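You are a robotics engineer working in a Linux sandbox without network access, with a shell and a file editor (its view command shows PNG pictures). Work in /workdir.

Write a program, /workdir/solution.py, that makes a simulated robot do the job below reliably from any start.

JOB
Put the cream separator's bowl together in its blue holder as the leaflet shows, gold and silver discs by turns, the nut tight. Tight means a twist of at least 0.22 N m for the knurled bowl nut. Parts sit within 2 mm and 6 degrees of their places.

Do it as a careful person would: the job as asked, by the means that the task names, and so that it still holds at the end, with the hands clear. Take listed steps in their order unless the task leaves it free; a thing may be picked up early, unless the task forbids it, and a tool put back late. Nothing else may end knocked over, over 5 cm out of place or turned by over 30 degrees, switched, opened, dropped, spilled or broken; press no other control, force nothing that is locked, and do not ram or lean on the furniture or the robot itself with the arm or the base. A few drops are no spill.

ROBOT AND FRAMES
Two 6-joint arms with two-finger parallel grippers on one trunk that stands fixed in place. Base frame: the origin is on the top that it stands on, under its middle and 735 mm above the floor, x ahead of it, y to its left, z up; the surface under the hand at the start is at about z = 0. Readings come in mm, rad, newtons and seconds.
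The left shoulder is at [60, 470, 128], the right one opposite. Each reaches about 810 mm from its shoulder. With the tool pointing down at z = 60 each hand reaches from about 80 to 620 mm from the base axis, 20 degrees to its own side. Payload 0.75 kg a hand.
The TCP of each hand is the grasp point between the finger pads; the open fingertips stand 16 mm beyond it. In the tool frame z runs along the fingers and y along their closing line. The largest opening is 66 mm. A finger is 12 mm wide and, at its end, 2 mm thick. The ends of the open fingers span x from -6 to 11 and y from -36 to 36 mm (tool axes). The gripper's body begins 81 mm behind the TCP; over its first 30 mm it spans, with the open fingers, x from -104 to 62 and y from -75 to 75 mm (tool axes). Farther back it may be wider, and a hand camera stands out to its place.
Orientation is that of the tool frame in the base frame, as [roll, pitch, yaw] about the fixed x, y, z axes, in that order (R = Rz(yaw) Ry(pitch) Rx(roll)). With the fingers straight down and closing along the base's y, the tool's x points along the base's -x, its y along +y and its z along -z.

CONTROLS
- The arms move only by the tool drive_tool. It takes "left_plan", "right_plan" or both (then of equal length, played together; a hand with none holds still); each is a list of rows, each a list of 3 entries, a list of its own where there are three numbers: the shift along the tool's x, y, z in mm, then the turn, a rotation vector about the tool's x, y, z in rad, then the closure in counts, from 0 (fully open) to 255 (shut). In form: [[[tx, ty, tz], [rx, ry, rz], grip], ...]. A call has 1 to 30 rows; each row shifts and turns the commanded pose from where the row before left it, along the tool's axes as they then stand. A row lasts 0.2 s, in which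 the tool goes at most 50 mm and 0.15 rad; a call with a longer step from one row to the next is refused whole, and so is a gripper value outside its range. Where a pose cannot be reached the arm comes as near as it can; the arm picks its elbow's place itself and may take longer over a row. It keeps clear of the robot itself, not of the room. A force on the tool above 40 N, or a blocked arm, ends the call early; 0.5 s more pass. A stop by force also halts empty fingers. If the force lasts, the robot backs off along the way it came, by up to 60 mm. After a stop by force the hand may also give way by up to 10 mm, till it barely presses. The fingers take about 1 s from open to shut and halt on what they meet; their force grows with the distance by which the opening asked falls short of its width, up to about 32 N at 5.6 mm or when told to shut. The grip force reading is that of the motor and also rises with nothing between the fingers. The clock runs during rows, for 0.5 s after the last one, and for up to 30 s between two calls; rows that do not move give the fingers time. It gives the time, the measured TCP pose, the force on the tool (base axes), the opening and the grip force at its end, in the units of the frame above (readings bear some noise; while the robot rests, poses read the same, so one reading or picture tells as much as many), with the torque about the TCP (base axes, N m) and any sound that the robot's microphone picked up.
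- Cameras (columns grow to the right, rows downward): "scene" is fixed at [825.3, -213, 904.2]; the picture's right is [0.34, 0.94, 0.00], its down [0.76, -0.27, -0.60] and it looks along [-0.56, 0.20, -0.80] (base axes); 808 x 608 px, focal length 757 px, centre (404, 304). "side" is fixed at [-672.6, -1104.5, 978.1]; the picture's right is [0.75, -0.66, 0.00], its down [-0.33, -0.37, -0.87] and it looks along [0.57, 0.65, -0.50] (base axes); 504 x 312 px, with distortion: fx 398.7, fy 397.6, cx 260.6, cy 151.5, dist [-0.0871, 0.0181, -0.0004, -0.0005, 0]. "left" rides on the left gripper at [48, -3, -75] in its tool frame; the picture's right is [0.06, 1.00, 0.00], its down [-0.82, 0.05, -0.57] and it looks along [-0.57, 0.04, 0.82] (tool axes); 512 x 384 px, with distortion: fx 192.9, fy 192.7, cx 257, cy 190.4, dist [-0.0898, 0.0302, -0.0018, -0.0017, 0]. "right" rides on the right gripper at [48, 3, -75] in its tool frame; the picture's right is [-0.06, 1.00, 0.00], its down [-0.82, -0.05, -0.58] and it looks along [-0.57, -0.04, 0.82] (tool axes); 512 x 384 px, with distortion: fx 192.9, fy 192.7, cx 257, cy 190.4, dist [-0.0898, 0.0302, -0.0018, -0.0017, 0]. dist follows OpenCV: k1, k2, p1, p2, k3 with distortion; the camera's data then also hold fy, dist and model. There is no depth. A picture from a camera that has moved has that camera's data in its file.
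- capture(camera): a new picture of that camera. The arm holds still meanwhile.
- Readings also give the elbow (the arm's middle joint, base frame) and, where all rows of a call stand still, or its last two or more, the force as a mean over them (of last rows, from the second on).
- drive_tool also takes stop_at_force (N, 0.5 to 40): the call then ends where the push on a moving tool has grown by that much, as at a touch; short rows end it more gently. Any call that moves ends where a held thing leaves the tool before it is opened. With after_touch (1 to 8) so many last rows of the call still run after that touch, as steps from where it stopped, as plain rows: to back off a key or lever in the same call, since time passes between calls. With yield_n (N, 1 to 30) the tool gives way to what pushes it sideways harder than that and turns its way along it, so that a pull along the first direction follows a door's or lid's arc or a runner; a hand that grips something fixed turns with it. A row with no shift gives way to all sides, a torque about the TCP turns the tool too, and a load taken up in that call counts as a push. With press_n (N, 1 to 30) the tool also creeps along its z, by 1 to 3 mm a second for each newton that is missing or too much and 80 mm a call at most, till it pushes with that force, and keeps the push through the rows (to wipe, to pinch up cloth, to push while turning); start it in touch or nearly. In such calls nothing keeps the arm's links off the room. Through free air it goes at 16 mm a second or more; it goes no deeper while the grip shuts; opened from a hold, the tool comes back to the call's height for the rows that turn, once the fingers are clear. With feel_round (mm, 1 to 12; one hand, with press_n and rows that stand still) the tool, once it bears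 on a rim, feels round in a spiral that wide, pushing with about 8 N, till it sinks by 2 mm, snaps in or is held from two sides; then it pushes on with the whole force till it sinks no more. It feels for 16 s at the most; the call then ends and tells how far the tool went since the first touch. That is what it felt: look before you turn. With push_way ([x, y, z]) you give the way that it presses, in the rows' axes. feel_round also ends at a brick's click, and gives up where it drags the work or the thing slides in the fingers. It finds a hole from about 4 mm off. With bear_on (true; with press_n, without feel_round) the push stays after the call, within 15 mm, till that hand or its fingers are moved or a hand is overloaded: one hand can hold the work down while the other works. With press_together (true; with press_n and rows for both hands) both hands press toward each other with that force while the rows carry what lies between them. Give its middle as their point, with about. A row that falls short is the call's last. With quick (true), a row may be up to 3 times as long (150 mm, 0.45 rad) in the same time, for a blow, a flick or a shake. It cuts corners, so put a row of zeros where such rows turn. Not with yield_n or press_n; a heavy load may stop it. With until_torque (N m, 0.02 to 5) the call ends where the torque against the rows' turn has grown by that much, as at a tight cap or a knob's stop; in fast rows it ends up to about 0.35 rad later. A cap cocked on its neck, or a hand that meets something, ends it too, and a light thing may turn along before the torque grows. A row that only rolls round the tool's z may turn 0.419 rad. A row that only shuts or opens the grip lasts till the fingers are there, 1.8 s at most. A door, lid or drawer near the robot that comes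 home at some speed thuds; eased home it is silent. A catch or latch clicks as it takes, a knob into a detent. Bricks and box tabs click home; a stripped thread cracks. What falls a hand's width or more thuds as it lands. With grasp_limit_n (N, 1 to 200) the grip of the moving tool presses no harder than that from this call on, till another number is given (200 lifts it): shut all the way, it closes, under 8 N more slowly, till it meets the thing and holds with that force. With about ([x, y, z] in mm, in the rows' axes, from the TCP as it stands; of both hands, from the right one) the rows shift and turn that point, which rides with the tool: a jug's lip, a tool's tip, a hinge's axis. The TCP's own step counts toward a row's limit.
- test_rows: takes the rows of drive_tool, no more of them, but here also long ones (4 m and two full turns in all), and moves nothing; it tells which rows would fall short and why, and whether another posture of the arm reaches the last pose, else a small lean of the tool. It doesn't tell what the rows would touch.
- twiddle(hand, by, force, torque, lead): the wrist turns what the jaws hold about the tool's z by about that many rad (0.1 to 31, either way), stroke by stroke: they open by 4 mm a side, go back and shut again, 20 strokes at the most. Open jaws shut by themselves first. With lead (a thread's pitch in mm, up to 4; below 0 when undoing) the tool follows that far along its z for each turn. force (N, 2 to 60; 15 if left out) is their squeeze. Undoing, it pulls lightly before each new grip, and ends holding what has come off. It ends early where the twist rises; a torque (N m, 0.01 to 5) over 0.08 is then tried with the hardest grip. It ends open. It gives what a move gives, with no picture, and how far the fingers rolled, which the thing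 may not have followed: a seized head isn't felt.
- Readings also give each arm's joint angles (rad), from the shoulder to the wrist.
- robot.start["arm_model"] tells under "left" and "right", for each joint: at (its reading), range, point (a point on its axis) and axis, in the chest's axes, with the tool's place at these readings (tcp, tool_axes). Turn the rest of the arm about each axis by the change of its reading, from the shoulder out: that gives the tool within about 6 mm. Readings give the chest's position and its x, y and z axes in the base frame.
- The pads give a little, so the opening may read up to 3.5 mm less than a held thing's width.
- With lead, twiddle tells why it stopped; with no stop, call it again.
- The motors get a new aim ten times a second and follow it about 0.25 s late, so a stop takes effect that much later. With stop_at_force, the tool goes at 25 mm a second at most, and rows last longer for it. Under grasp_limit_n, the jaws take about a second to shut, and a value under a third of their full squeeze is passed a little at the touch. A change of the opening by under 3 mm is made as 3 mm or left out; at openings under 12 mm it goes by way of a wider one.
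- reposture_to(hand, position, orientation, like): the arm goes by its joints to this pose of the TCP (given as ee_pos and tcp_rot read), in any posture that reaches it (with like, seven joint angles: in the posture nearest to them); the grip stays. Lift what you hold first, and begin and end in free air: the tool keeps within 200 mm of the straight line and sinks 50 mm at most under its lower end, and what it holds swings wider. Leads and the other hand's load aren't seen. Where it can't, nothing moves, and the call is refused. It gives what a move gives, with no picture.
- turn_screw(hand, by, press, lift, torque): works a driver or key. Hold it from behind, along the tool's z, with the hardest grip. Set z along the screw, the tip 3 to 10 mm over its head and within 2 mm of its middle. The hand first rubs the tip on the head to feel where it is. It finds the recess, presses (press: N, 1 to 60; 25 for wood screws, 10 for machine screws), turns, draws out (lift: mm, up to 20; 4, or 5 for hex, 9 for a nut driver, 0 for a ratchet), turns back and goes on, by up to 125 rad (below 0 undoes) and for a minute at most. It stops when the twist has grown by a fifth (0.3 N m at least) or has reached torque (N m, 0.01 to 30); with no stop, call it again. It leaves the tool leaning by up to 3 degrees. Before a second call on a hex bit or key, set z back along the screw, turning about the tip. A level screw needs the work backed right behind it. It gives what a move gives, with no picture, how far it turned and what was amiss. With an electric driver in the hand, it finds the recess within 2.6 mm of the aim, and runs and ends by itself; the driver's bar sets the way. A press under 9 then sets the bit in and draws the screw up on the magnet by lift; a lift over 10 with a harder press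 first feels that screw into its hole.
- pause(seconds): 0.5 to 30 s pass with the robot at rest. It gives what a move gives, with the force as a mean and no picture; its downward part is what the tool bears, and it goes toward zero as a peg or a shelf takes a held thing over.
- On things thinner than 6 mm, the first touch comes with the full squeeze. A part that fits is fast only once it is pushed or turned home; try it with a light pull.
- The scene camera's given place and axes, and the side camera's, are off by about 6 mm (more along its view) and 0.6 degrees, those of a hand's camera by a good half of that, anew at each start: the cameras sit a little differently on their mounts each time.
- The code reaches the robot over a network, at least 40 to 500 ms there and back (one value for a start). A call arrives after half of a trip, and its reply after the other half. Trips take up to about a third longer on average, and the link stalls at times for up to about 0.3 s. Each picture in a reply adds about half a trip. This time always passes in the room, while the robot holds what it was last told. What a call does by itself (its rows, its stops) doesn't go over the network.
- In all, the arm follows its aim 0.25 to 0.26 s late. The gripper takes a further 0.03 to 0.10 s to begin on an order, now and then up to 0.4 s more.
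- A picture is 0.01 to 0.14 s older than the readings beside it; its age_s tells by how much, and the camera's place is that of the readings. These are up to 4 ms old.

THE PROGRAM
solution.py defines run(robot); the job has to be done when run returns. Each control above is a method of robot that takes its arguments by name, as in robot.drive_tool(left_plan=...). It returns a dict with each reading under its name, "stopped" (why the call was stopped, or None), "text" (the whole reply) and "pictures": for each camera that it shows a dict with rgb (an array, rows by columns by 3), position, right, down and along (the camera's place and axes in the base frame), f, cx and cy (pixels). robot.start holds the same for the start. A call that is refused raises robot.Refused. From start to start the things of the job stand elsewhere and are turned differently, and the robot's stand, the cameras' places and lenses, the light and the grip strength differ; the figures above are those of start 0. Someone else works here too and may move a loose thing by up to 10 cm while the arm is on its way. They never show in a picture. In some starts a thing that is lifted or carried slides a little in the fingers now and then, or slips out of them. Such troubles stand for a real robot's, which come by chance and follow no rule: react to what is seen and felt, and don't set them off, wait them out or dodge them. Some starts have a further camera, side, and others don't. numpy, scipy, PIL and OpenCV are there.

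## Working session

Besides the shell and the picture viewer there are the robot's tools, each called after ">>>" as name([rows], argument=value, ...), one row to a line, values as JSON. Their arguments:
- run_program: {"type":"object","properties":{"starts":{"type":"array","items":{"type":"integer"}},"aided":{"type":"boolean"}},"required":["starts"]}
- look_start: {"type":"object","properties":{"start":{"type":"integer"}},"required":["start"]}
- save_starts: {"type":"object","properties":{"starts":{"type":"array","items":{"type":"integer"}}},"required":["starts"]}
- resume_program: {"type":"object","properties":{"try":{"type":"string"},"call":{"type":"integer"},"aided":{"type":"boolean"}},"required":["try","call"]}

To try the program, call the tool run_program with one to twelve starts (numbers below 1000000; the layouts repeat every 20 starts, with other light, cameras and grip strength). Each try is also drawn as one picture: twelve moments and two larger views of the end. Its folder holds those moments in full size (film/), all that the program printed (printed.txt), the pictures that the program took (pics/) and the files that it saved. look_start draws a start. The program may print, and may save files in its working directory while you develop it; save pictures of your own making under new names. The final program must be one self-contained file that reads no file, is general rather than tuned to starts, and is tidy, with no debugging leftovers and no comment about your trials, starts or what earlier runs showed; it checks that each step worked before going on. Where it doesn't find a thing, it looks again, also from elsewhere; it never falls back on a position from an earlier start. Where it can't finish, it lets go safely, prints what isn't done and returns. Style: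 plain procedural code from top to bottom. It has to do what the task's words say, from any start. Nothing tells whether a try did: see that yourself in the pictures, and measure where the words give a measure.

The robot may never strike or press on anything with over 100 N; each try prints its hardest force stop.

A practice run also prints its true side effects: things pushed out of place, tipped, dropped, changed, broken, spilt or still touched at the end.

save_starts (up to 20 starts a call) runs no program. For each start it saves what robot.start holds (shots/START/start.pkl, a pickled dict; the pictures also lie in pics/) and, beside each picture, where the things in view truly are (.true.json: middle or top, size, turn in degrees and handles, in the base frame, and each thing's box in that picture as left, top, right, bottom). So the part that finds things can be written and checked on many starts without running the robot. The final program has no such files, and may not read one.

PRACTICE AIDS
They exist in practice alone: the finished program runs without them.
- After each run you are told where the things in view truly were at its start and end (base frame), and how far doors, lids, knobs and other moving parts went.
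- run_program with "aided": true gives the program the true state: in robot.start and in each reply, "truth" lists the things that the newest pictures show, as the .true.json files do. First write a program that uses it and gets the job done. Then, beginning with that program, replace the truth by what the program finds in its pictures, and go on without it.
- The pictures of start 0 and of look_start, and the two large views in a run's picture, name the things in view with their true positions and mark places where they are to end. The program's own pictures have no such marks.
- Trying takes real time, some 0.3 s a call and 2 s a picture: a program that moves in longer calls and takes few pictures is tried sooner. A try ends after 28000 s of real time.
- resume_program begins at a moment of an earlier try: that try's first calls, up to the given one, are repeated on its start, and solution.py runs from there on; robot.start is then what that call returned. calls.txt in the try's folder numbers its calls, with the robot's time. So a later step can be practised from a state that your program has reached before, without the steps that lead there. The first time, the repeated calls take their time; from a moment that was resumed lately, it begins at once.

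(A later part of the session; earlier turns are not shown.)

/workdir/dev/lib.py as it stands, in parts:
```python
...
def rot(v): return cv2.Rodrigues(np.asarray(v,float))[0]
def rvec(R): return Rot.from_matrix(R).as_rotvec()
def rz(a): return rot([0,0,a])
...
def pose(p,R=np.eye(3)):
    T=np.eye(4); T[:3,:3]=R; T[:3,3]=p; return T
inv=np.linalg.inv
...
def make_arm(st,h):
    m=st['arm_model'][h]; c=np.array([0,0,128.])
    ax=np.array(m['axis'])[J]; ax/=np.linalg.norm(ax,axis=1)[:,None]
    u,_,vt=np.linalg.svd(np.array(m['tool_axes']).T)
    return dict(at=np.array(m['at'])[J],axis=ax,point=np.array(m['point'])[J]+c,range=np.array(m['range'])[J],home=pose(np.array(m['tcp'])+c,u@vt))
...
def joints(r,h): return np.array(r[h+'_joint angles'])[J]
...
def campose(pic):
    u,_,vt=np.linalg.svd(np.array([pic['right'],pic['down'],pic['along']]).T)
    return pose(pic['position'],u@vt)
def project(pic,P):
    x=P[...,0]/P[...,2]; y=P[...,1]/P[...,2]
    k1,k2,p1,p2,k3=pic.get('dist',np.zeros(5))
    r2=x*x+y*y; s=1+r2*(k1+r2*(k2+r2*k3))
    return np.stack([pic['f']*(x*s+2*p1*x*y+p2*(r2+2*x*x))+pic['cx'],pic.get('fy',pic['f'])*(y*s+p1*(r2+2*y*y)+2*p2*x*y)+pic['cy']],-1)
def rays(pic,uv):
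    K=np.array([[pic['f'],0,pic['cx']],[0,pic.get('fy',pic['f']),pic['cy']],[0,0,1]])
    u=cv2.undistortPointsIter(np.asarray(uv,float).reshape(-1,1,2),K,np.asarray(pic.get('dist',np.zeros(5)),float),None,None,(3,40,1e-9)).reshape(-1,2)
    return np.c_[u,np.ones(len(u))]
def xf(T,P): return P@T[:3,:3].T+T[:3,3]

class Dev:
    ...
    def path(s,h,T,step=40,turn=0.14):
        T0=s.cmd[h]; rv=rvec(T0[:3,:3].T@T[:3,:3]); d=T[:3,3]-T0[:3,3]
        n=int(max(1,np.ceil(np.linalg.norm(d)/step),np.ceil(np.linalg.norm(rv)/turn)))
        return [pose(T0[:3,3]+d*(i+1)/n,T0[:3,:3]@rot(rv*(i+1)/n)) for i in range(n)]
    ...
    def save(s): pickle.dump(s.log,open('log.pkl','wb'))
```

View /workdir/dev/v.png

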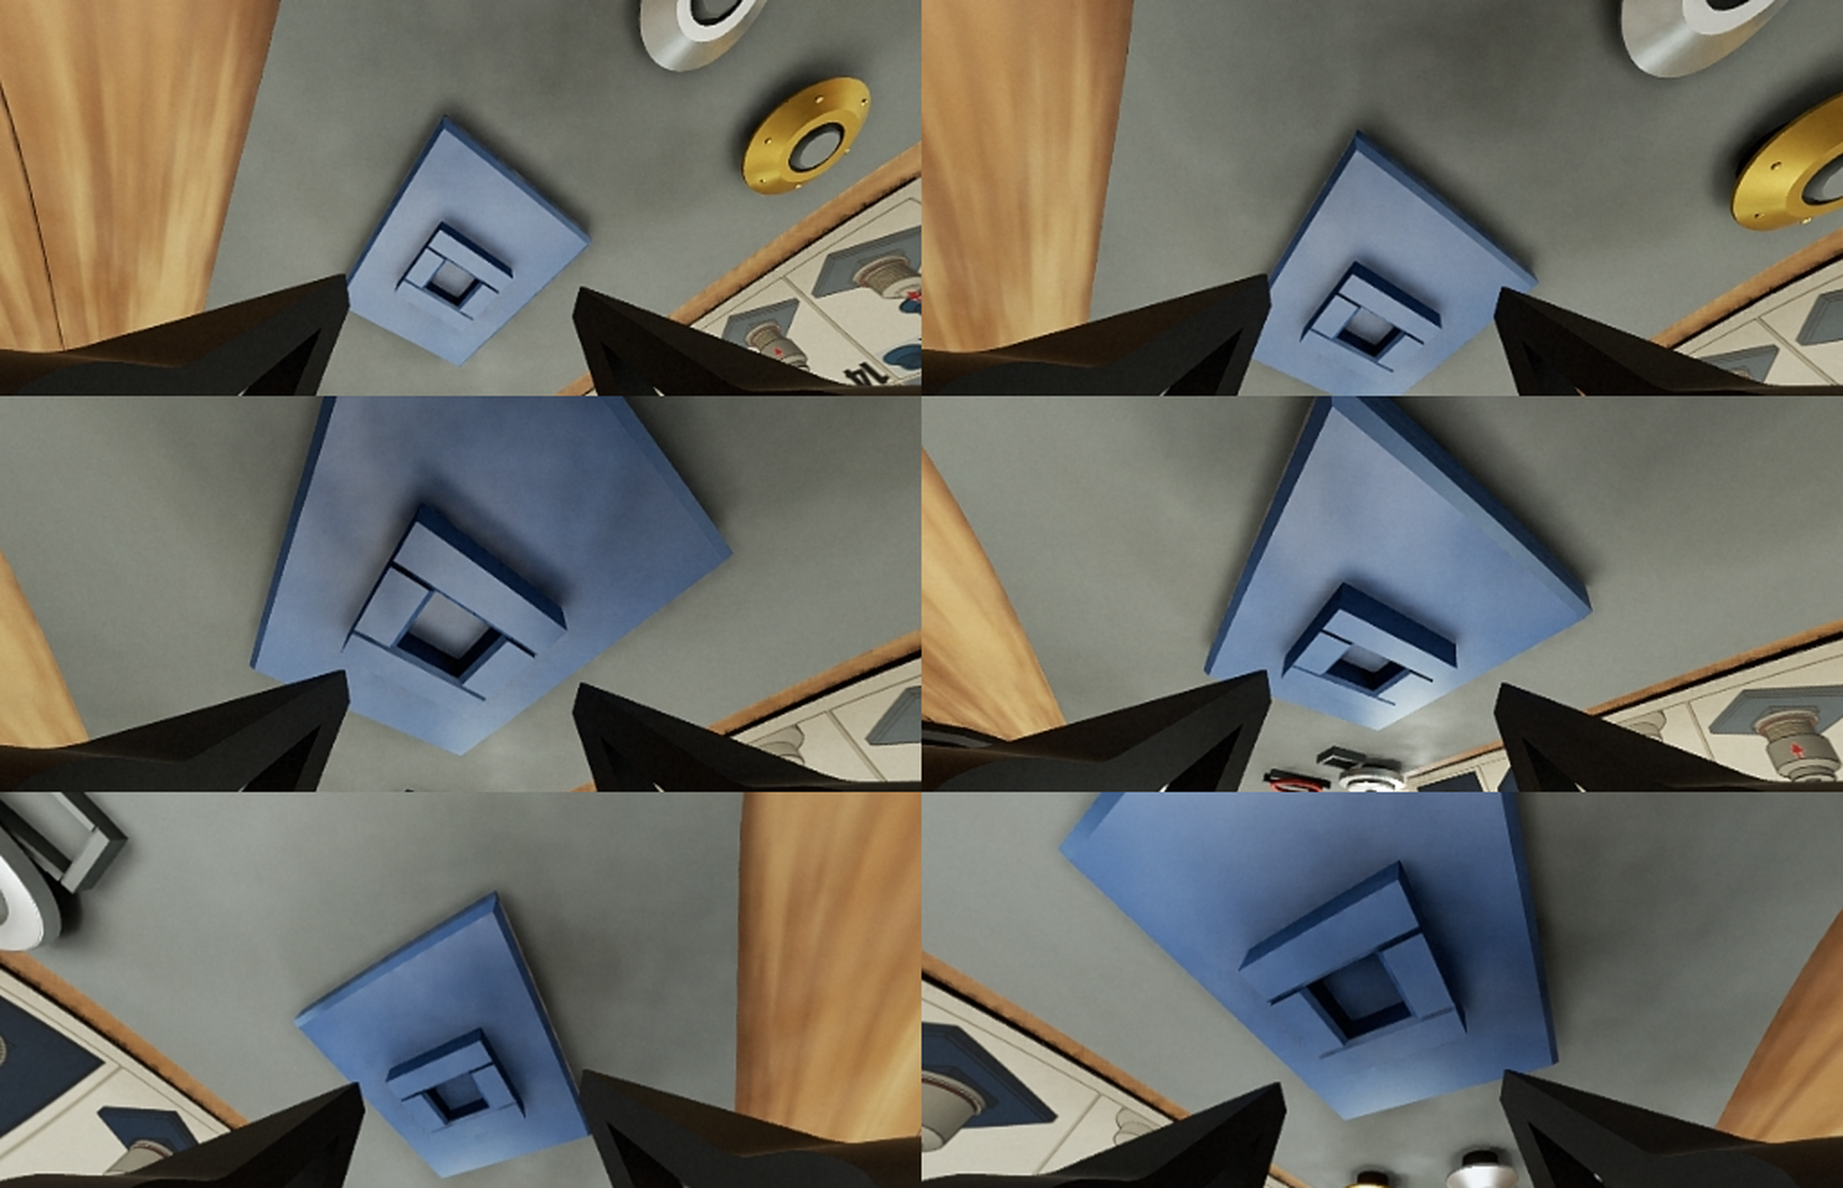

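```bash
cd /workdir; cat > dev/vis.py <<'EOF'
from lib import *
from PIL import Image
from scipy import ndimage as ndi
def box_edges(lo,hi,sp=3.):
    P=[];D=[]
    lo=np.array(lo,float);hi=np.array(hi,float)
    for a in range(3):
        b,c=(a+1)%3,(a+2)%3
        n=max(1,int(round((hi[a]-lo[a])/sp)))
        t=lo[a]+(hi[a]-lo[a])*(np.arange(n)+.5)/n
        for u in (lo[b],hi[b]):
            for v in (lo[c],hi[c]):
                p=np.zeros((n,3));p[:,a]=t;p[:,b]=u;p[:,c]=v
                P.append(p);D.append(np.tile(np.eye(3)[a],(n,1)))
    return np.vstack(P),np.vstack(D)
def box_hides(lo,hi,P,eye):
    d=eye-P; d=d+1e-9
    t0=(np.array(lo)+0.05-P)/d;t1=(np.array(hi)-0.05-P)/d
    a=np.minimum(t0,t1).max(1);b=np.maximum(t0,t1).min(1)
    return (b>a)&(b>0)&(a<1)
def lathe_edges(prof,eye,n=48,sp=3.,skip=()):
    a=np.arange(n)*2*np.pi/n;c,s=np.cos(a),np.sin(a)
    P=[];D=[];I=[]
    for k,(r,z) in enumerate(prof):
        if r>0 and k not in skip:
            P.append(np.c_[r*c,r*s,np.full(n,z)]);D.append(np.c_[-s,c,0*c]);I+= [k]*n
    rho=np.hypot(*eye[:2]);phi=np.arctan2(eye[1],eye[0])
    for k,((r0,z0),(r1,z1)) in enumerate(zip(prof,prof[1:])):
        if z1-z0<2.5 or r0<=0: continue
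        cs=(r0+(r1-r0)*(eye[2]-z0)/(z1-z0))/rho
        if abs(cs)>=1: continue
        m=max(1,int((z1-z0)/sp));t=(np.arange(m)+.5)/m
        for sg in (-1,1):
            b=phi+sg*np.arccos(cs);u=np.array([np.cos(b),np.sin(b),0])
            A=r0*u+[0,0,z0];B=r1*u+[0,0,z1]
            P.append(A+t[:,None]*(B-A));D.append(np.tile((B-A)/np.linalg.norm(B-A),(m,1)));I+=[100+k]*m
    return np.vstack(P),np.vstack(D),np.array(I)
def lathe_hides(prof,P,eye):
    d=eye-P;L=np.linalg.norm(d,axis=1);d=d/L[:,None]
    hid=np.zeros(len(P),bool)
    for (r0,z0),(r1,z1) in zip(prof,list(prof[1:])+[prof[0]]):
        if r0==0 and r1==0: continue
        if abs(z1-z0)<1e-6:
            t=(z0-P[:,2])/(d[:,2]+1e-12);r=np.hypot(*(P[:,:2]+t[:,None]*d[:,:2]).T)
            hid|=(t>0.3)&(t<L)&(r>min(r0,r1))&(r<max(r0,r1))
            continue
        k=(r1-r0)/(z1-z0);ra=r0+k*(P[:,2]-z0);rb=k*d[:,2]
        A=d[:,0]**2+d[:,1]**2-rb**2+1e-12;B=P[:,0]*d[:,0]+P[:,1]*d[:,1]-ra*rb;C=P[:,0]**2+P[:,1]**2-ra**2
        q=B*B-A*C;sq=np.sqrt(np.maximum(q,0))
        for t in ((-B-sq)/A,(-B+sq)/A):
            z=P[:,2]+t*d[:,2]
            hid|=(q>0)&(t>0.3)&(t<L)&(z>min(z0,z1))&(z<max(z0,z1))
    return hid
def prep(pic):
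    if 'img' not in pic: pic['img']=cv2.GaussianBlur(pic['rgb'].astype(np.float32),(0,0),0.7)
    return pic['img']
def sample(img,uv):
    s=uv.shape[:-1];m=uv.reshape(-1,s[-1] if len(s)>1 else 1,2).astype(np.float32)
    return cv2.remap(img,m[...,0],m[...,1],cv2.INTER_CUBIC,borderMode=cv2.BORDER_REPLICATE).reshape(s+img.shape[2:])
def to_px(pic,C,P,D):
    W=inv(C);X=xf(W,P);uv=project(pic,X);t=project(pic,xf(W,P+0.1*D))-uv
    t/=np.linalg.norm(t,axis=1)[:,None]+1e-12
    h,w=pic['rgb'].shape[:2]
    ok=(X[:,2]>10)&(np.hypot(X[:,0],X[:,1])<1.9*X[:,2])&(uv[:,0]>3)&(uv[:,0]<w-4)&(uv[:,1]>3)&(uv[:,1]<h-4)
    if 'mask' in pic:
        ij=np.clip(np.round(uv).astype(int),0,[w-1,h-1]);ok&=~pic['mask'][ij[:,1],ij[:,0]]
    return uv,np.c_[-t[:,1],t[:,0]],ok
def find_edges(pic,uv,n,reach):
    s=np.arange(-reach-1,reach+1.01,0.5)
    t=np.c_[n[:,1],-n[:,0]]
    v=sum(sample(prep(pic),uv[:,None]+s[None,:,None]*n[:,None]+o*t[:,None]) for o in (-1,0,1))/3
    g=np.linalg.norm(v[:,2:]-v[:,:-2],axis=2);s=s[1:-1]
    pk=(g[:,1:-1]>=g[:,:-2])&(g[:,1:-1]>g[:,2:])
    sc=np.where(pk,np.minimum(g[:,1:-1],25)*np.exp(-0.5*(s[1:-1]/(0.7*reach))**2),0)
    j=sc.argmax(1)+1;i=np.arange(len(uv))
    a,b,c=g[i,j-1],g[i,j],g[i,j+1]
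    off=s[j]+0.25*(a-c)/np.minimum(a-2*b+c,-1e-6)
    return off,np.where(sc.max(1)>0,b,0)
def draw(pic,C,P,D,scale=3,img=None,col=(255,0,0)):
    if img is None: img=cv2.resize(pic['rgb'],None,fx=scale,fy=scale,interpolation=cv2.INTER_CUBIC)
    uv,n,ok=to_px(pic,C,P,D)
    for u in uv[ok]: cv2.circle(img,tuple(np.round((u+.5)*scale-.5).astype(int)),1,col,-1)
    return img
def dark_mask(pic):
    g=prep(pic).max(2)<62
    g=ndi.binary_opening(g,iterations=2)
    l,n=ndi.label(g);k=np.unique(np.r_[l[200:300,5],l[200:300,-6],l[190,130:170],l[190,350:400]]);m=np.isin(l,k[k>0])
    m=np.maximum.accumulate(m,axis=0)
    return ndi.binary_dilation(m,iterations=4)
def show(ims,cols=2,out='/workdir/dev/v.png'):
    h=max(i.shape[0] for i in ims);w=max(i.shape[1] for i in ims);rows=(len(ims)+cols-1)//cols
    W=np.zeros((rows*h,cols*w,3),np.uint8)
    for k,i in enumerate(ims): W[(k//cols)*h:(k//cols)*h+i.shape[0],(k%cols)*w:(k%cols)*w+i.shape[1]]=i
    Image.fromarray(W).save(out)
EOF
cat > dev/cal1.py <<'EOF'
import sys; sys.path.insert(0,'/workdir/dev')
from vis import *
G0=dict(pz=24.,sx=26.,sy=26.,sz=39.,ix=14.,iy=11.,rim=27.5,tr=14.5,hr=10.7,pr=9.,pgz=40.)
def world(G,Hy,eye):
    boxes=[((280,Hy-70,9),(390,Hy+70,G['pz'])),((195,Hy-440,0),(495,Hy+440,9))]
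    P=[];D=[];I=[]
    for k,b in enumerate(boxes):
        p,d=box_edges(*b,sp=3 if k==0 else 8)
        keep=np.abs(d[:,2])<.5
        if k==1: keep&=p[:,2]>5
        else: keep&=p[:,2]>15
        P.append(p[keep]);D.append(d[keep]);I+=[k]*keep.sum()
    prof=[(G['hr'],30),(25,26),(25,G['rim']),(G['tr'],38),(G['hr'],38)]
    L=[]
    for x in (250,340,430):
        for y in (170,255,340):
            o=np.array([x,Hy+y,0.]);L.append(o)
            if (x,y)==(430,340): continue
            p,d,i=lathe_edges(prof,eye-o,n=32,skip=(0,))
            keep=~lathe_hides(prof,p,eye-o)&(i<100)
            P.append(p[keep]+o);D.append(d[keep]);I+=list(10+i[keep])
    P=np.vstack(P);D=np.vstack(D);I=np.array(I)
    hid=np.zeros(len(P),bool)
    for b in boxes+[((335-G['sx'],Hy-G['sy'],9),(335+G['sx'],Hy+G['sy'],39))]: hid|=box_hides(*b,P,eye)
    for o in L: hid|=lathe_hides(prof,P-o,eye-o)
    return P[~hid],D[~hid],I[~hid]
def grad(pic):
    im=cv2.GaussianBlur(prep(pic),(0,0),1.3)
    return cv2.Sobel(im,cv2.CV_32F,1,0)/8,cv2.Sobel(im,cv2.CV_32F,0,1)/8
def coarse(pic,C,f):
    gx,gy=grad(pic);h,w=gx.shape[:2]
    P,D,I=f(C[:3,3]);best=(-1,C)
    maps=[]
    for a in np.arange(8)*np.pi/8:
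        u=np.linalg.norm(gx*np.cos(a)+gy*np.sin(a),axis=2);v=np.linalg.norm(-gx*np.sin(a)+gy*np.cos(a),axis=2)
        m=np.clip(u-v,0,8);m[pic['mask']]=1.5
        maps.append(np.pad(cv2.GaussianBlur(m,(0,0),1.5),30,constant_values=1.5))
    for roll in np.radians([-4,-2,0,2,4]):
      for dz in (-8,0,8):
        C1=C@pose([0,0,dz],rz(roll))
        uv,n,ok=to_px(pic,C1,P,D);uv=np.round(uv[ok]).astype(int);k=np.round(np.arctan2(n[ok,1],n[ok,0])/np.pi*8).astype(int)%8
        S=sum(maps[kk][v:v+61,u:u+61] for (u,v),kk in zip(uv,k))/len(k)
        j,i=np.unravel_index(S.argmax(),S.shape)
        if S.max()>best[0]: best=(S.max(),C1,uv+[i-30,j-30],P[ok])
    _,C1,uv,Q=best
    X=rays(pic,uv)[:,:2].copy()
    W=inv(C1);ok,rv,tv=cv2.solvePnP(Q,X,np.eye(3),None,rvec(W[:3,:3]).reshape(3,1),W[:3,3].reshape(3,1).copy(),True)
    return inv(pose(tv.ravel(),rot(rv.ravel())))
def refine(pic,C,f,sched=(8,6,5,4,3,2,2,1.5,1.5)):
    for reach in sched:
        P,D,I=f(C[:3,3]);uv,n,ok=to_px(pic,C,P,D);P,uv,n,I=P[ok],uv[ok],n[ok],I[ok]
        off,g=find_edges(pic,uv,n,reach);w0=np.clip((g-3)/10,0,1)
        Jm=np.stack([((project(pic,xf(inv(C@pose(e[:3],rot(e[3:]/200))),P))-uv)*n).sum(1)/.01 for e in np.eye(6)*.01],1)
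        x=np.zeros(6)
        for it in range(5):
            r=off-Jm@x;w=w0/(1+(r/(0.25*reach))**2)
            A=Jm.T@(w[:,None]*Jm);x=np.linalg.solve(A+1e-3*np.eye(6),Jm.T@(w*off))
        C=C@pose(x[:3],rot(x[3:]/200))
    r=off-Jm@x
    return C,dict(r=r,w=w,I=I,A=A,q=np.mean((np.abs(r)<.7)&(w0>.3)),P=P,n=n,uv=uv+off[:,None]*n)
if __name__=='__main__':
    out={}
    for s in (0,3,8,18):
        L=pickle.load(open(f'/workdir/runs/003_start{s}/log.pkl','rb'))
        Hy=[t for t in L[0]['r']['truth'] if 'holder' in t['name']][0]['centre'][1]
        ims=[]
        for k,e in enumerate([e for e in L if e['kind']=='pic' and e['c']!='scene']):
            pic=e['pic'];pic['mask']=dark_mask(pic);C0=campose(pic)
            f=lambda eye:world(G0,Hy,eye)
            C,info=refine(pic,coarse(pic,C0,f),f)
            if s==8:
                print(s,k,e['c'],C0[:3,3].round(0),'dp',(C[:3,3]-C0[:3,3]).round(1),'dr',np.degrees(rvec(C[:3,:3]@C0[:3,:3].T)).round(1),'q %.2f'%info['q'],len(info['r']))
                if k in (2,7,15,33): ims.append(draw(pic,C,*f(C[:3,3])[:2],scale=2)[:460])
            out[s,k]=dict(C=C,C0=C0,info=info,h=e['c'],q=joints(e['r'],e['c']),r={a:b for a,b in e['r'].items() if a not in('truth',)},arm=make_arm(L[0]['r'],e['c']))
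        if ims: show(ims)
    pickle.dump(out,open('/workdir/dev/cal1.pkl','wb'))
EOF
time python3 dev/cal1.py
```

```text
8 0 left [269. 117. 267.] dp [ 3.2  3.7 -1.1] dr [0.4 1.5 0.7] q 0.82 466
8 1 left [270. 115. 222.] dp [ 3.2  4.4 -1.4] dr [0.3 1.5 0.9] q 0.78 405
8 2 left [271. 113. 173.] dp [ 3.1  5.  -1.5] dr [0.3 1.4 1.1] q 0.82 299
8 3 left [270. 115. 208.] dp [ 3.1  4.4 -1.5] dr [0.3 1.5 0.9] q 0.80 404
8 4 left [271. 114. 257.] dp [ 3.6  3.8 -0.9] dr [0.4 1.6 0.8] q 0.79 456
8 5 left [295.  74. 210.] dp [ 4.3  4.4 -1.6] dr [0.4 1.6 1. ] q 0.76 232
8 6 left [295.  73. 159.] dp [ 4.3  4.7 -1.7] dr [0.4 1.5 1.2] q 0.88 221
8 7 left [295.  74. 130.] dp [ 4.   4.9 -2. ] dr [0.4 1.4 1.3] q 0.83 199
8 8 left [294.  76. 144.] dp [ 3.8  4.8 -2.1] dr [0.4 1.5 1.3] q 0.83 213
8 9 left [269. 116. 122.] dp [ 4.3  4.6 -3.7] dr [0.2 1.5 1.6] q 0.79 247
8 10 left [268. 118. 176.] dp [ 3.8  4.4 -2.4] dr [0.4 1.5 1.5] q 0.83 264
8 11 left [302. 126. 239.] dp [ 6.8  9.7 -1.2] dr [-0.   1.9  1. ] q 0.83 281
8 12 left [251.  90. 239.] dp [ 3.5  3.3 -0.4] dr [0.3 1.8 0.8] q 0.86 588
8 13 left [270. 116. 237.] dp [ 3.5  4.  -1.3] dr [0.3 1.4 0.9] q 0.78 422
8 14 left [304. 215. 232.] dp [ 1.9  3.8 -1.3] dr [-0.1  1.5  0.8] q 0.90 609
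8 15 left [298. 293. 234.] dp [ 1.1  3.3 -1.1] dr [-0.4  1.5  0.9] q 0.91 709
8 16 left [298. 293. 179.] dp [ 0.9  3.1 -1.4] dr [-0.3  1.3  1.2] q 0.78 535
8 17 left [296. 295. 230.] dp [ 1.   3.2 -1.2] dr [-0.4  1.5  0.9] q 0.91 800
8 18 left [215. 303. 205.] dp [ 0.8  2.9 -1.3] dr [0.1 1.4 1.1] q 0.84 553
8 19 left [359. 304. 179.] dp [ 0.9  3.3 -2.1] dr [-0.6  1.3  1.3] q 0.82 383
8 20 left [278. 310. 180.] dp [ 0.9  2.4 -2.8] dr [-0.2  1.3  1.4] q 0.79 667
8 21 left [207. 376. 206.] dp [ 0.5  1.9 -1.2] dr [-0.5  1.6  1.1] q 0.90 559
8 22 left [185. 389. 182.] dp [ 0.8  1.1 -2.9] dr [-0.5  1.5  1.1] q 0.82 818
8 23 left [346. 321. 234.] dp [ 2.   4.1 -3. ] dr [-0.6  1.3  1. ] q 0.90 883
8 24 left [299. 243. 235.] dp [ 2.5  1.7 -0.6] dr [-0.4  1.9  0.9] q 0.90 798
8 25 left [297. 296. 235.] dp [ 1.3  3.4 -1.1] dr [-0.4  1.5  0.9] q 0.90 815
8 26 right [273. -89. 266.] dp [-7.1 -2.   0.6] dr [ 0.6 -4.9  3.4] q 0.80 641
8 27 right [275. -87. 221.] dp [-9.   0.7  7.7] dr [-0.2 -4.3  3.4] q 0.76 601
8 28 right [275. -86. 172.] dp [-6.8  3.7  1.1] dr [ 0.2 -4.7  4.3] q 0.89 303
8 29 right [274. -87. 207.] dp [-6.8 -1.4  0.7] dr [ 0.5 -4.8  4.2] q 0.76 531
8 30 right [275. -86. 258.] dp [-7.2 -1.8  0.4] dr [ 0.6 -4.9  3.5] q 0.79 631
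8 31 right [298. -46. 208.] dp [-8.4  4.1  0.9] dr [ 0.  -5.2  3.6] q 0.90 532
8 32 right [298. -46. 160.] dp [-12.7   4.3   4.7] dr [-0.8 -5.6  3.8] q 0.75 415
8 33 right [299. -46. 129.] dp [-12.9   3.8   2.9] dr [-0.5 -5.7  4.1] q 0.70 479
8 34 right [298. -47. 142.] dp [-12.2   3.4   3.8] dr [-0.6 -5.4  4.1] q 0.75 490
8 35 right [275. -90. 119.] dp [-9.2  0.   0.5] dr [ 0.5 -5.   5.1] q 0.79 628
8 36 right [273. -93. 175.] dp [-13.6   2.7   7.8] dr [-1.  -5.3  3.7] q 0.66 607
8 37 right [251. -62. 240.] dp [-10.1   0.5   0.7] dr [ 0.1 -4.5  3.5] q 0.79 604
8 38 right [304. -94. 239.] dp [ 1.8 -3.1 10.1] dr [ 1.4 -2.9  3.1] q 0.44 891
8 39 right [273. -87. 238.] dp [-8.8  1.2  8.1] dr [-0.3 -4.3  3.2] q 0.77 648/workdir/dev/vis.py:66: RuntimeWarning: invalid value encountered in cast
  ij=np.clip(np.round(uv).astype(int),0,[w-1,h-1]);ok&=~pic['mask'][ij[:,1],ij[:,0]]

real	0m44.594s
user	0m42.943s
sys	0m1.332s
```

View /workdir/dev/v.png

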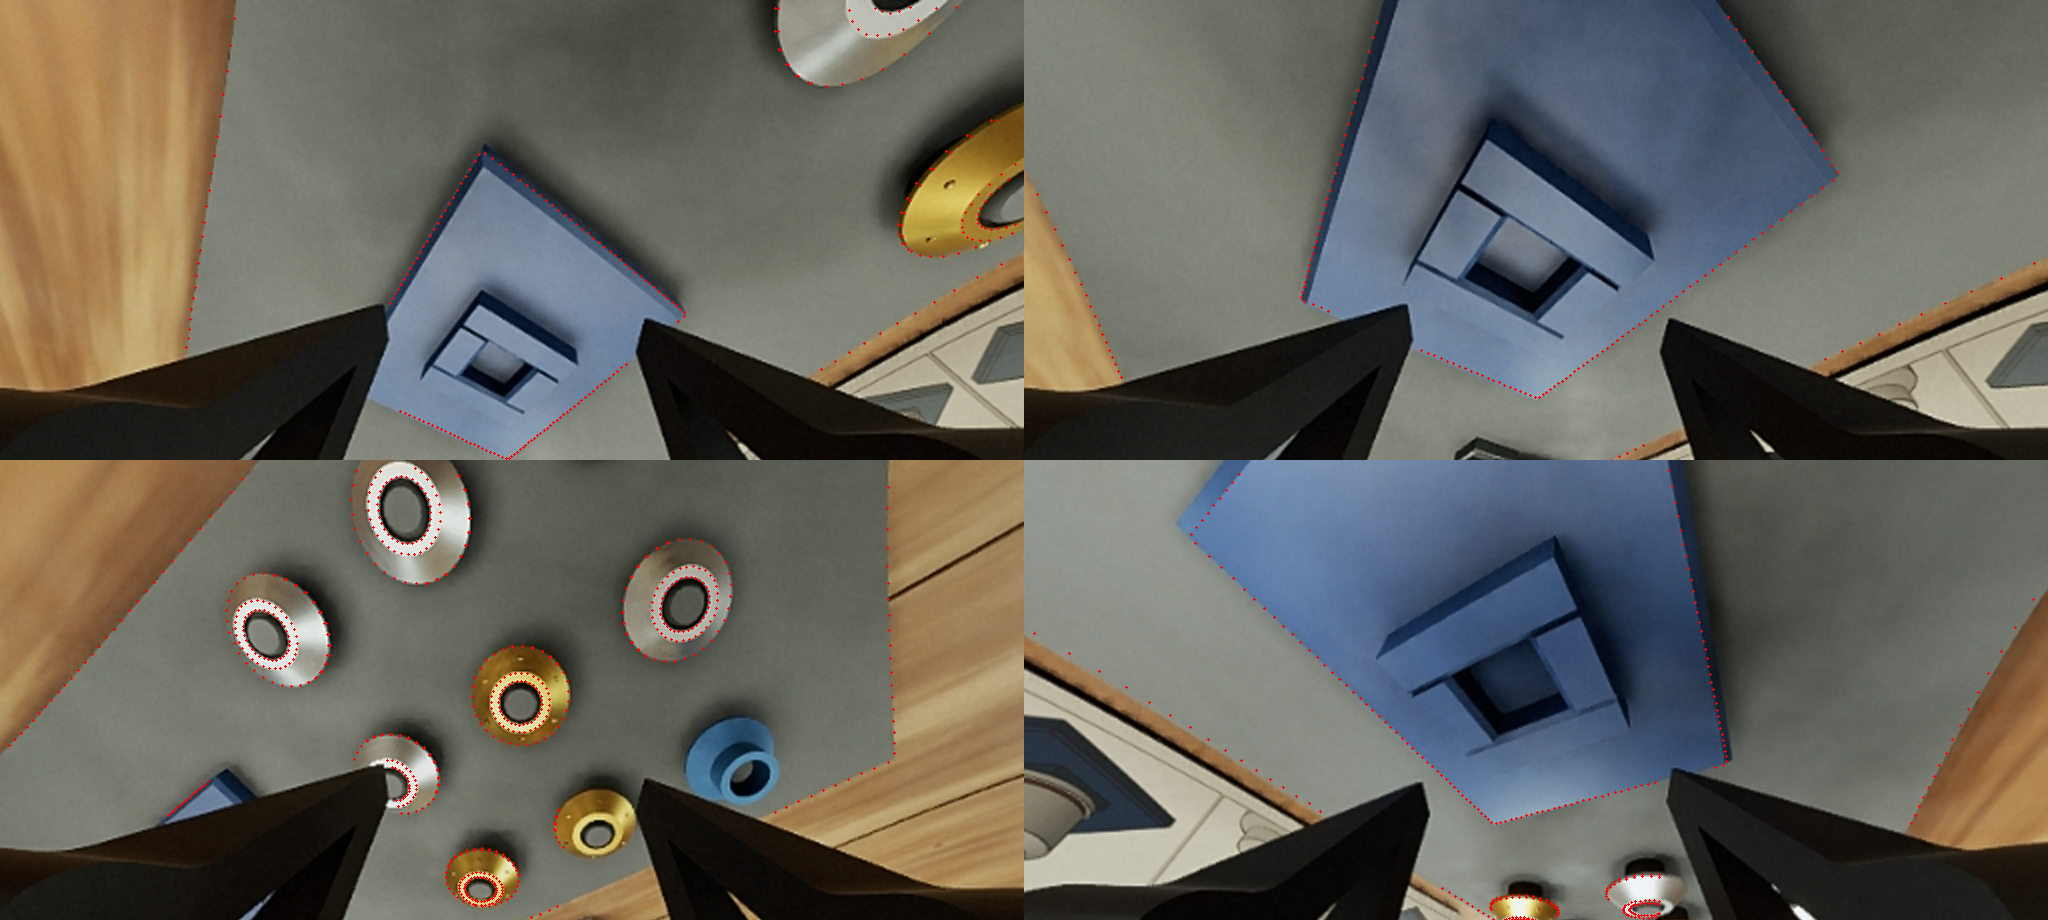

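```bash
cd /workdir; cat >> dev/vis.py <<'EOF'
def ortho(pic,C,cx,cy,z,half,res,grid=10):
    n=int(2*half*res);g=(np.arange(n)+.5)/res-half
    X,Y=np.meshgrid(cx-g,cy-g,indexing='ij')
    uv=project(pic,xf(inv(C),np.stack([X,Y,np.full_like(X,z)],-1))).astype(np.float32)
    im=cv2.remap(pic['rgb'],uv[...,0],uv[...,1],cv2.INTER_CUBIC)
    for v in np.arange(-half//grid*grid,half,grid):
        for u in np.arange(-half//grid*grid,half,grid):
            cv2.circle(im,(int((half-u)*res),int((half-v)*res)),2 if (u or v) else 4,(255,0,0),-1)
    return im
EOF
python3 - <<'EOF'
import sys; sys.path.insert(0,'dev')
from vis import *
O=pickle.load(open('dev/cal1.pkl','rb'))
L=pickle.load(open('runs/003_start8/log.pkl','rb'))
P=[e for e in L if e['kind']=='pic']
ims=[ortho(P[7]['pic'],O[8,7]['C'],335,15,39,35,10),ortho(P[31]['pic'],O[8,31]['C'],335,15,39,35,10),ortho(P[12]['pic'],O[8,12]['C'],335,15,24,87.5,4),ortho(P[26]['pic'],O[8,26]['C'],335,15,24,87.5,4)]
show([np.clip(i*1.4,0,255).astype(np.uint8) for i in ims])
EOF
```

```text
(no output)
```

View /workdir/dev/v.png

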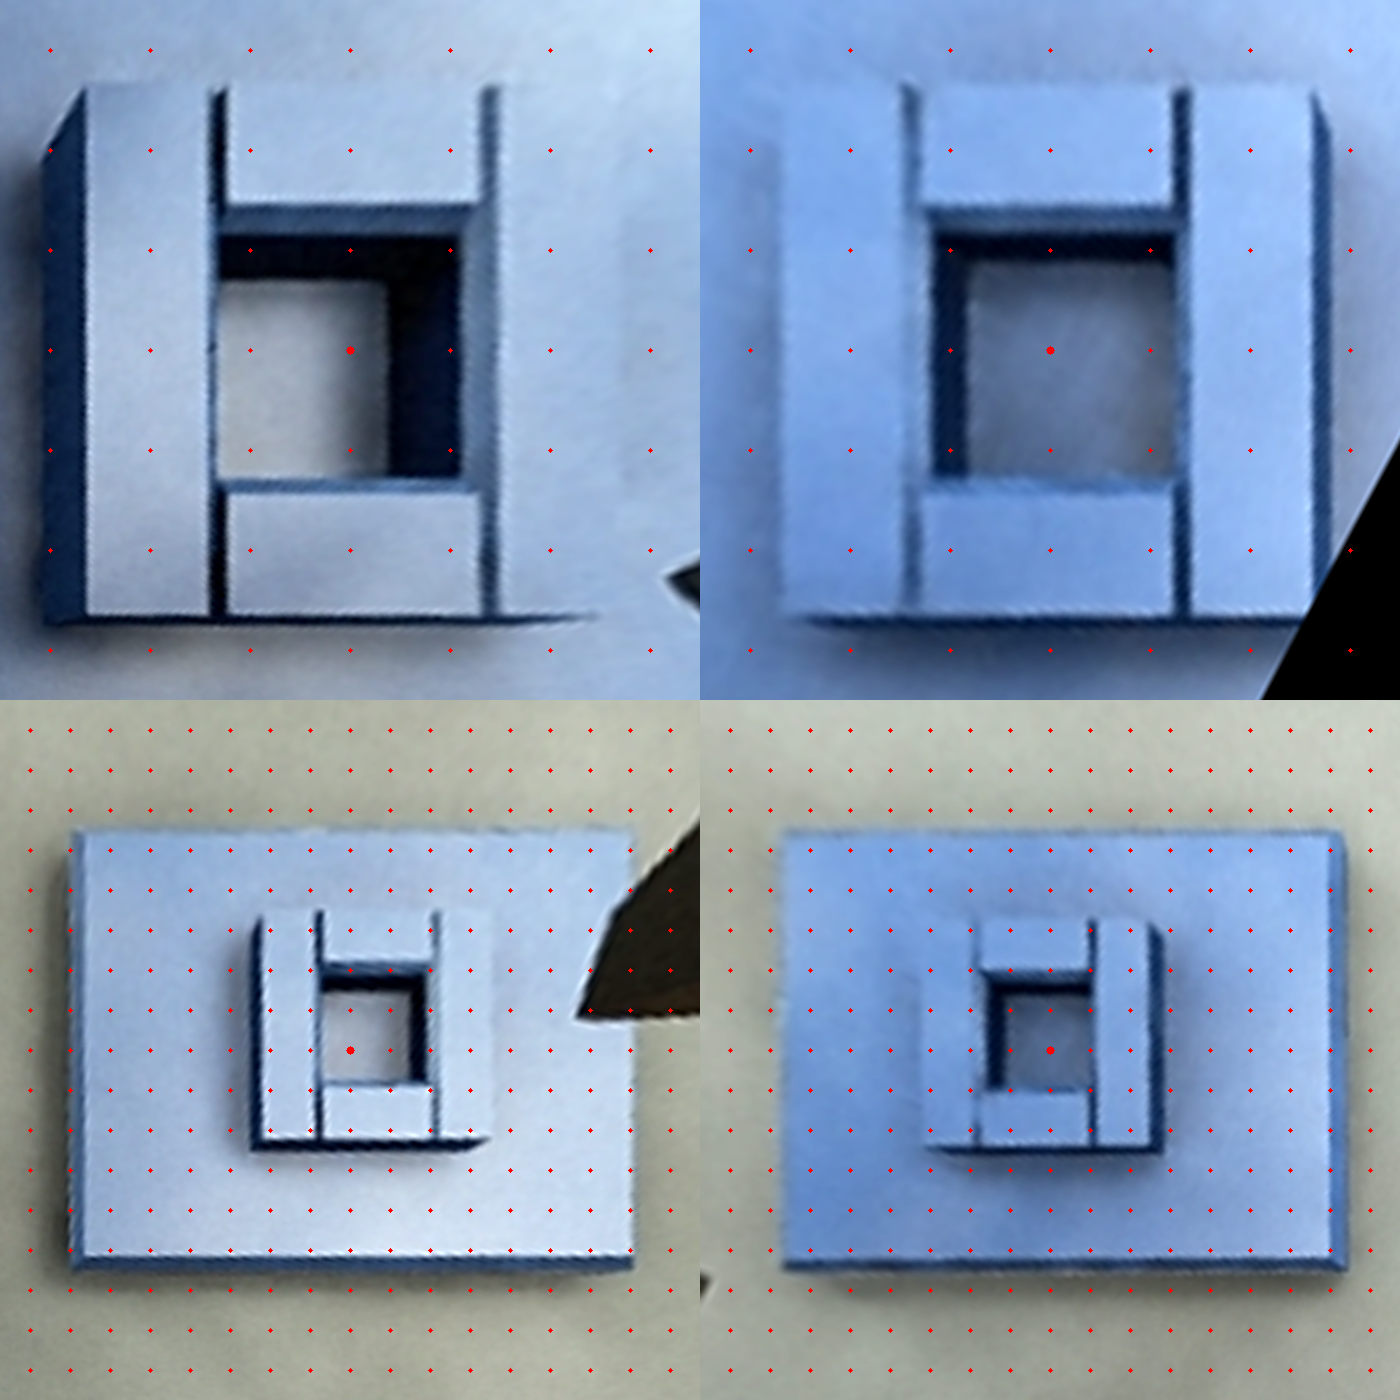

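```bash
cd /workdir; cat > dev/cal2.py <<'EOF'
import sys; sys.path.insert(0,'/workdir/dev')
from vis import *
from cal1 import coarse,refine
import warnings; warnings.simplefilter('ignore')
G0=dict(pz=27.,so=26.4,sz=39.,si=14.4,sj=12.4,cz=36.,rr=25.,rz0=26.,rim=27.5,tr=14.5,tz=38.,hr=10.7,bz=9.,px=55.,py=70.)
def seg(a,b,n):
    a=np.array(a,float);b=np.array(b,float);t=(np.arange(n)+.5)/n
    return a+t[:,None]*(b-a),np.tile((b-a)/np.linalg.norm(b-a),(n,1))
def rect(hx,hy,z,n):
    c=[(hx,hy,z),(-hx,hy,z),(-hx,-hy,z),(hx,-hy,z)]
    S=[seg(c[i],c[(i+1)%4],n) for i in range(4)]
    return np.vstack([s[0] for s in S]),np.vstack([s[1] for s in S])
def circ(r,z,n):
    a=np.arange(n)*2*np.pi/n;c,s=np.cos(a),np.sin(a)
    return np.c_[r*c,r*s,np.full(n,z)],np.c_[-s,c,0*c]
PEG=[np.array([x,y,0.]) for x in (-85,5,95) for y in (170,255,340)]
def allpts(G):
    S=[rect(G['px'],G['py'],G['pz'],40),rect(G['px'],G['py'],9,30),rect(G['so'],G['so'],G['sz'],16),rect(G['si'],G['si'],G['sz'],8),rect(G['sj'],G['sj'],G['cz'],8)]
    p,d=rect(150,440,G['bz'],80);S.append((p+[10,0,0],d))
    I=[np.full(len(s[0]),k) for k,s in enumerate(S)]
    for o in PEG[:-1]:
        for k,(r,z) in enumerate(((G['rr'],G['rz0']),(G['rr'],G['rim']),(G['tr'],G['tz']),(G['hr'],G['tz']))):
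            p,d=circ(r,z,32);S.append((p+o,d));I.append(np.full(32,10+k))
    return np.vstack([s[0] for s in S]),np.vstack([s[1] for s in S]),np.concatenate(I)
def visible(G,P,I,eye):
    prof=[(G['hr'],30),(G['rr'],G['rz0']),(G['rr'],G['rim']),(G['tr'],G['tz']),(G['hr'],G['tz'])]
    hid=box_hides((-G['px'],-G['py'],9),(G['px'],G['py'],G['pz']),P,eye)
    hid|=box_hides((-G['so'],-G['so'],9),(G['so'],G['so'],G['sz']),P,eye)&(I!=4)
    t=(G['sz']-P[:,2])/(eye[2]-P[:,2]);Q=P+t[:,None]*(eye-P)
    hid|=(I==4)&((np.abs(Q[:,:2]).max(1)>G['sj']+1e-3))
    for o in PEG: hid|=lathe_hides(prof,P-o,eye-o)
    return ~hid
def model(G):
    P,D,I=allpts(G)
    def f(eye):
        v=visible(G,P,I,eye);return P[v],D[v],np.nonzero(v)[0]
    return f,I
if __name__=='__main__':
    O=pickle.load(open('/workdir/dev/cal1.pkl','rb'));V=[]
    G=dict(G0);f,I=model(G)
    for s in (0,3,8,18):
        L=pickle.load(open(f'/workdir/runs/003_start{s}/log.pkl','rb'))
        Hy=[t for t in L[0]['r']['truth'] if 'holder' in t['name']][0]['centre'][1]
        for k,e in enumerate([e for e in L if e['kind']=='pic' and e['c']!='scene']):
            pic=e['pic'];pic['mask']=dark_mask(pic);H=pose([335,Hy,0]);C=inv(H)@campose(pic)
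            C,info=refine(pic,coarse(pic,C,f),f)
            V.append(dict(pic=pic,C=C,H=H,key=(s,k)))
    names=[k for k in G if k not in('bz',)]
    for it in range(3):
        f,I=model(G);P0=allpts(G)[0];dP=[(allpts({**G,k:G[k]+.01})[0]-P0) for k in names]
        A=np.zeros((len(names),)*2);b=np.zeros(len(names))
        for v in V:
            v['C'],info=refine(v['pic'],v['C'],f,(3,2,1.5,1.5));v['info']=info
            if info['q']<.7: continue
            C=v['C'];pic=v['pic'];P=info['P'];n=info['n'];uv=project(pic,xf(inv(C),P));w=info['w']
            r=((info['uv']-uv)*n).sum(1)
            Jc=np.stack([((project(pic,xf(inv(C@pose(e[:3],rot(e[3:]/200))),P))-uv)*n).sum(1)/.01 for e in np.eye(6)*.01],1)
            Jg=np.stack([((project(pic,xf(inv(C),P+d[info['I']]))-uv)*n).sum(1)/.01 for d in dP],1)
            Jg=Jg-Jc@np.linalg.solve(Jc.T@(w[:,None]*Jc),Jc.T@(w[:,None]*Jg))
            A+=Jg.T@(w[:,None]*Jg);b+=Jg.T@(w*r)
        x=np.linalg.solve(A+1*np.eye(len(b)),b)
        for k,dx in zip(names,x):G[k]+=dx
        print({k:round(float(v),2) for k,v in G.items()},np.mean([v['info']['q'] for v in V]))
    for v in V:
        o=O[v['key']];o['C']=v['H']@v['C'];o['info']=v['info']
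    pickle.dump(O,open('/workdir/dev/cal2.pkl','wb'))
    print(np.array([v['info']['q'] for v in V]).reshape(4,-1))
    show([draw(v['pic'],v['C'],*f(v['C'][:3,3])[:2],scale=2)[:440] for v in V if v['key'] in((8,7),(8,33),(3,9),(18,35))])
EOF
time python3 dev/cal2.py
```

```text
{'pz': 25.85, 'so': 26.46, 'sz': 39.26, 'si': 14.36, 'sj': 12.53, 'cz': 36.96, 'rr': 25.0, 'rz0': 27.1, 'rim': 27.61, 'tr': 14.99, 'tz': 38.11, 'hr': 10.38, 'bz': 9.0, 'px': 55.06, 'py': 69.85} 0.6617847612997968
{'pz': 25.08, 'so': 26.52, 'sz': 39.21, 'si': 14.36, 'sj': 12.63, 'cz': 36.87, 'rr': 25.01, 'rz0': 27.34, 'rim': 27.59, 'tr': 15.07, 'tz': 38.12, 'hr': 10.33, 'bz': 9.0, 'px': 55.05, 'py': 69.91} 0.7569182612138599
{'pz': 24.53, 'so': 26.56, 'sz': 39.16, 'si': 14.4, 'sj': 12.63, 'cz': 36.82, 'rr': 25.01, 'rz0': 27.41, 'rim': 27.56, 'tr': 15.09, 'tz': 38.11, 'hr': 10.32, 'bz': 9.0, 'px': 55.04, 'py': 70.02} 0.7889268698531736
[[0.79 0.72 0.59 0.73 0.77 0.63 0.73 0.79 0.77 0.65 0.64 0.63 0.88 0.71 0.94 0.97 0.97 0.97 0.93 0.87 0.9  0.96 0.94 0.85 0.95 0.96 0.75 0.87 0.77 0.87 0.73 0.9  0.72 0.77 0.72 0.73 0.76 0.7  0.82
  0.91]
 [0.76 0.52 0.71 0.8  0.73 0.78 0.66 0.64 0.66 0.54 0.74 0.65 0.84 0.78 0.76 0.76 0.82 0.79 0.76 0.7  0.64 0.8  0.84 0.83 0.84 0.76 0.76 0.8  0.74 0.78 0.85 0.76 0.72 0.73 0.68 0.59 0.7  0.69 0.78
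  0.72]
 [0.86 0.82 0.74 0.8  0.82 0.74 0.78 0.75 0.75 0.7  0.54 0.7  0.85 0.82 0.98 0.98 0.98 0.98 0.95 0.88 0.97 0.98 0.94 0.86 0.96 0.98 0.68 0.78 0.82 0.78 0.68 0.91 0.71 0.81 0.82 0.63 0.43 0.72 0.44
  0.69]
 [0.82 0.79 0.59 0.79 0.82 0.71 0.73 0.84 0.79 0.66 0.71 0.68 0.85 0.82 0.95 0.97 0.99 0.97 0.83 0.82 0.94 0.96 0.92 0.88 0.92 0.97 0.84 0.81 0.75 0.68 0.83 0.88 0.79 0.78 0.77 0.72 0.6  0.87 0.76
  0.82]]
real	0m59.623s
user	0m54.716s
sys	0m4.143s
```

```bash
cd /workdir; sed -i 's/^G0=dict(pz=27.*/G0=dict(pz=23.,so=26.5,sz=39.,si=14.4,sj=12.6,cz=36.8,rr=25.,rz0=26.,rim=27.5,tr=15.,tz=38.1,hr=10.3,bz=9.,px=55.,py=70.)/' dev/cal2.py; time python3 dev/cal2.py
```

```text
{'pz': 23.4, 'so': 26.54, 'sz': 39.07, 'si': 14.41, 'sj': 12.58, 'cz': 36.79, 'rr': 25.0, 'rz0': 26.84, 'rim': 27.54, 'tr': 15.07, 'tz': 38.11, 'hr': 10.31, 'bz': 9.0, 'px': 54.98, 'py': 70.07} 0.7927115315238102
{'pz': 23.61, 'so': 26.56, 'sz': 39.11, 'si': 14.41, 'sj': 12.58, 'cz': 36.82, 'rr': 25.0, 'rz0': 27.22, 'rim': 27.56, 'tr': 15.09, 'tz': 38.12, 'hr': 10.32, 'bz': 9.0, 'px': 54.97, 'py': 70.11} 0.809121640935604
{'pz': 23.72, 'so': 26.57, 'sz': 39.12, 'si': 14.41, 'sj': 12.57, 'cz': 36.82, 'rr': 25.0, 'rz0': 27.37, 'rim': 27.57, 'tr': 15.09, 'tz': 38.13, 'hr': 10.31, 'bz': 9.0, 'px': 54.97, 'py': 70.14} 0.8151226272077594
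[[0.78 0.77 0.55 0.79 0.79 0.8  0.89 0.86 0.89 0.54 0.52 0.69 0.93 0.74 0.94 0.97 0.97 0.97 0.93 0.9  0.93 0.96 0.94 0.86 0.95 0.97 0.9  0.88 0.84 0.88 0.73 0.94 0.7  0.68 0.7  0.58 0.8  0.68 0.69
  0.91]
 [0.79 0.8  0.77 0.82 0.76 0.8  0.85 0.6  0.62 0.67 0.61 0.68 0.88 0.82 0.78 0.76 0.81 0.79 0.78 0.71 0.66 0.81 0.84 0.83 0.86 0.76 0.84 0.82 0.77 0.82 0.85 0.76 0.76 0.65 0.7  0.58 0.7  0.71 0.78
  0.84]
 [0.81 0.82 0.78 0.84 0.79 0.82 0.87 0.8  0.82 0.66 0.77 0.7  0.91 0.81 0.98 0.98 0.98 0.98 0.95 0.92 0.96 0.98 0.93 0.87 0.97 0.98 0.7  0.9  0.87 0.9  0.71 0.93 0.94 0.64 0.7  0.72 0.44 0.88 0.41
  0.69]
 [0.78 0.81 0.8  0.81 0.78 0.82 0.9  0.83 0.9  0.71 0.89 0.74 0.89 0.79 0.95 0.97 0.99 0.97 0.85 0.86 0.95 0.97 0.92 0.9  0.95 0.98 0.85 0.83 0.81 0.82 0.85 0.9  0.84 0.81 0.84 0.65 0.78 0.87 0.77
  0.84]]
real	1m0.022s
user	0m55.700s
sys	0m3.783s
```

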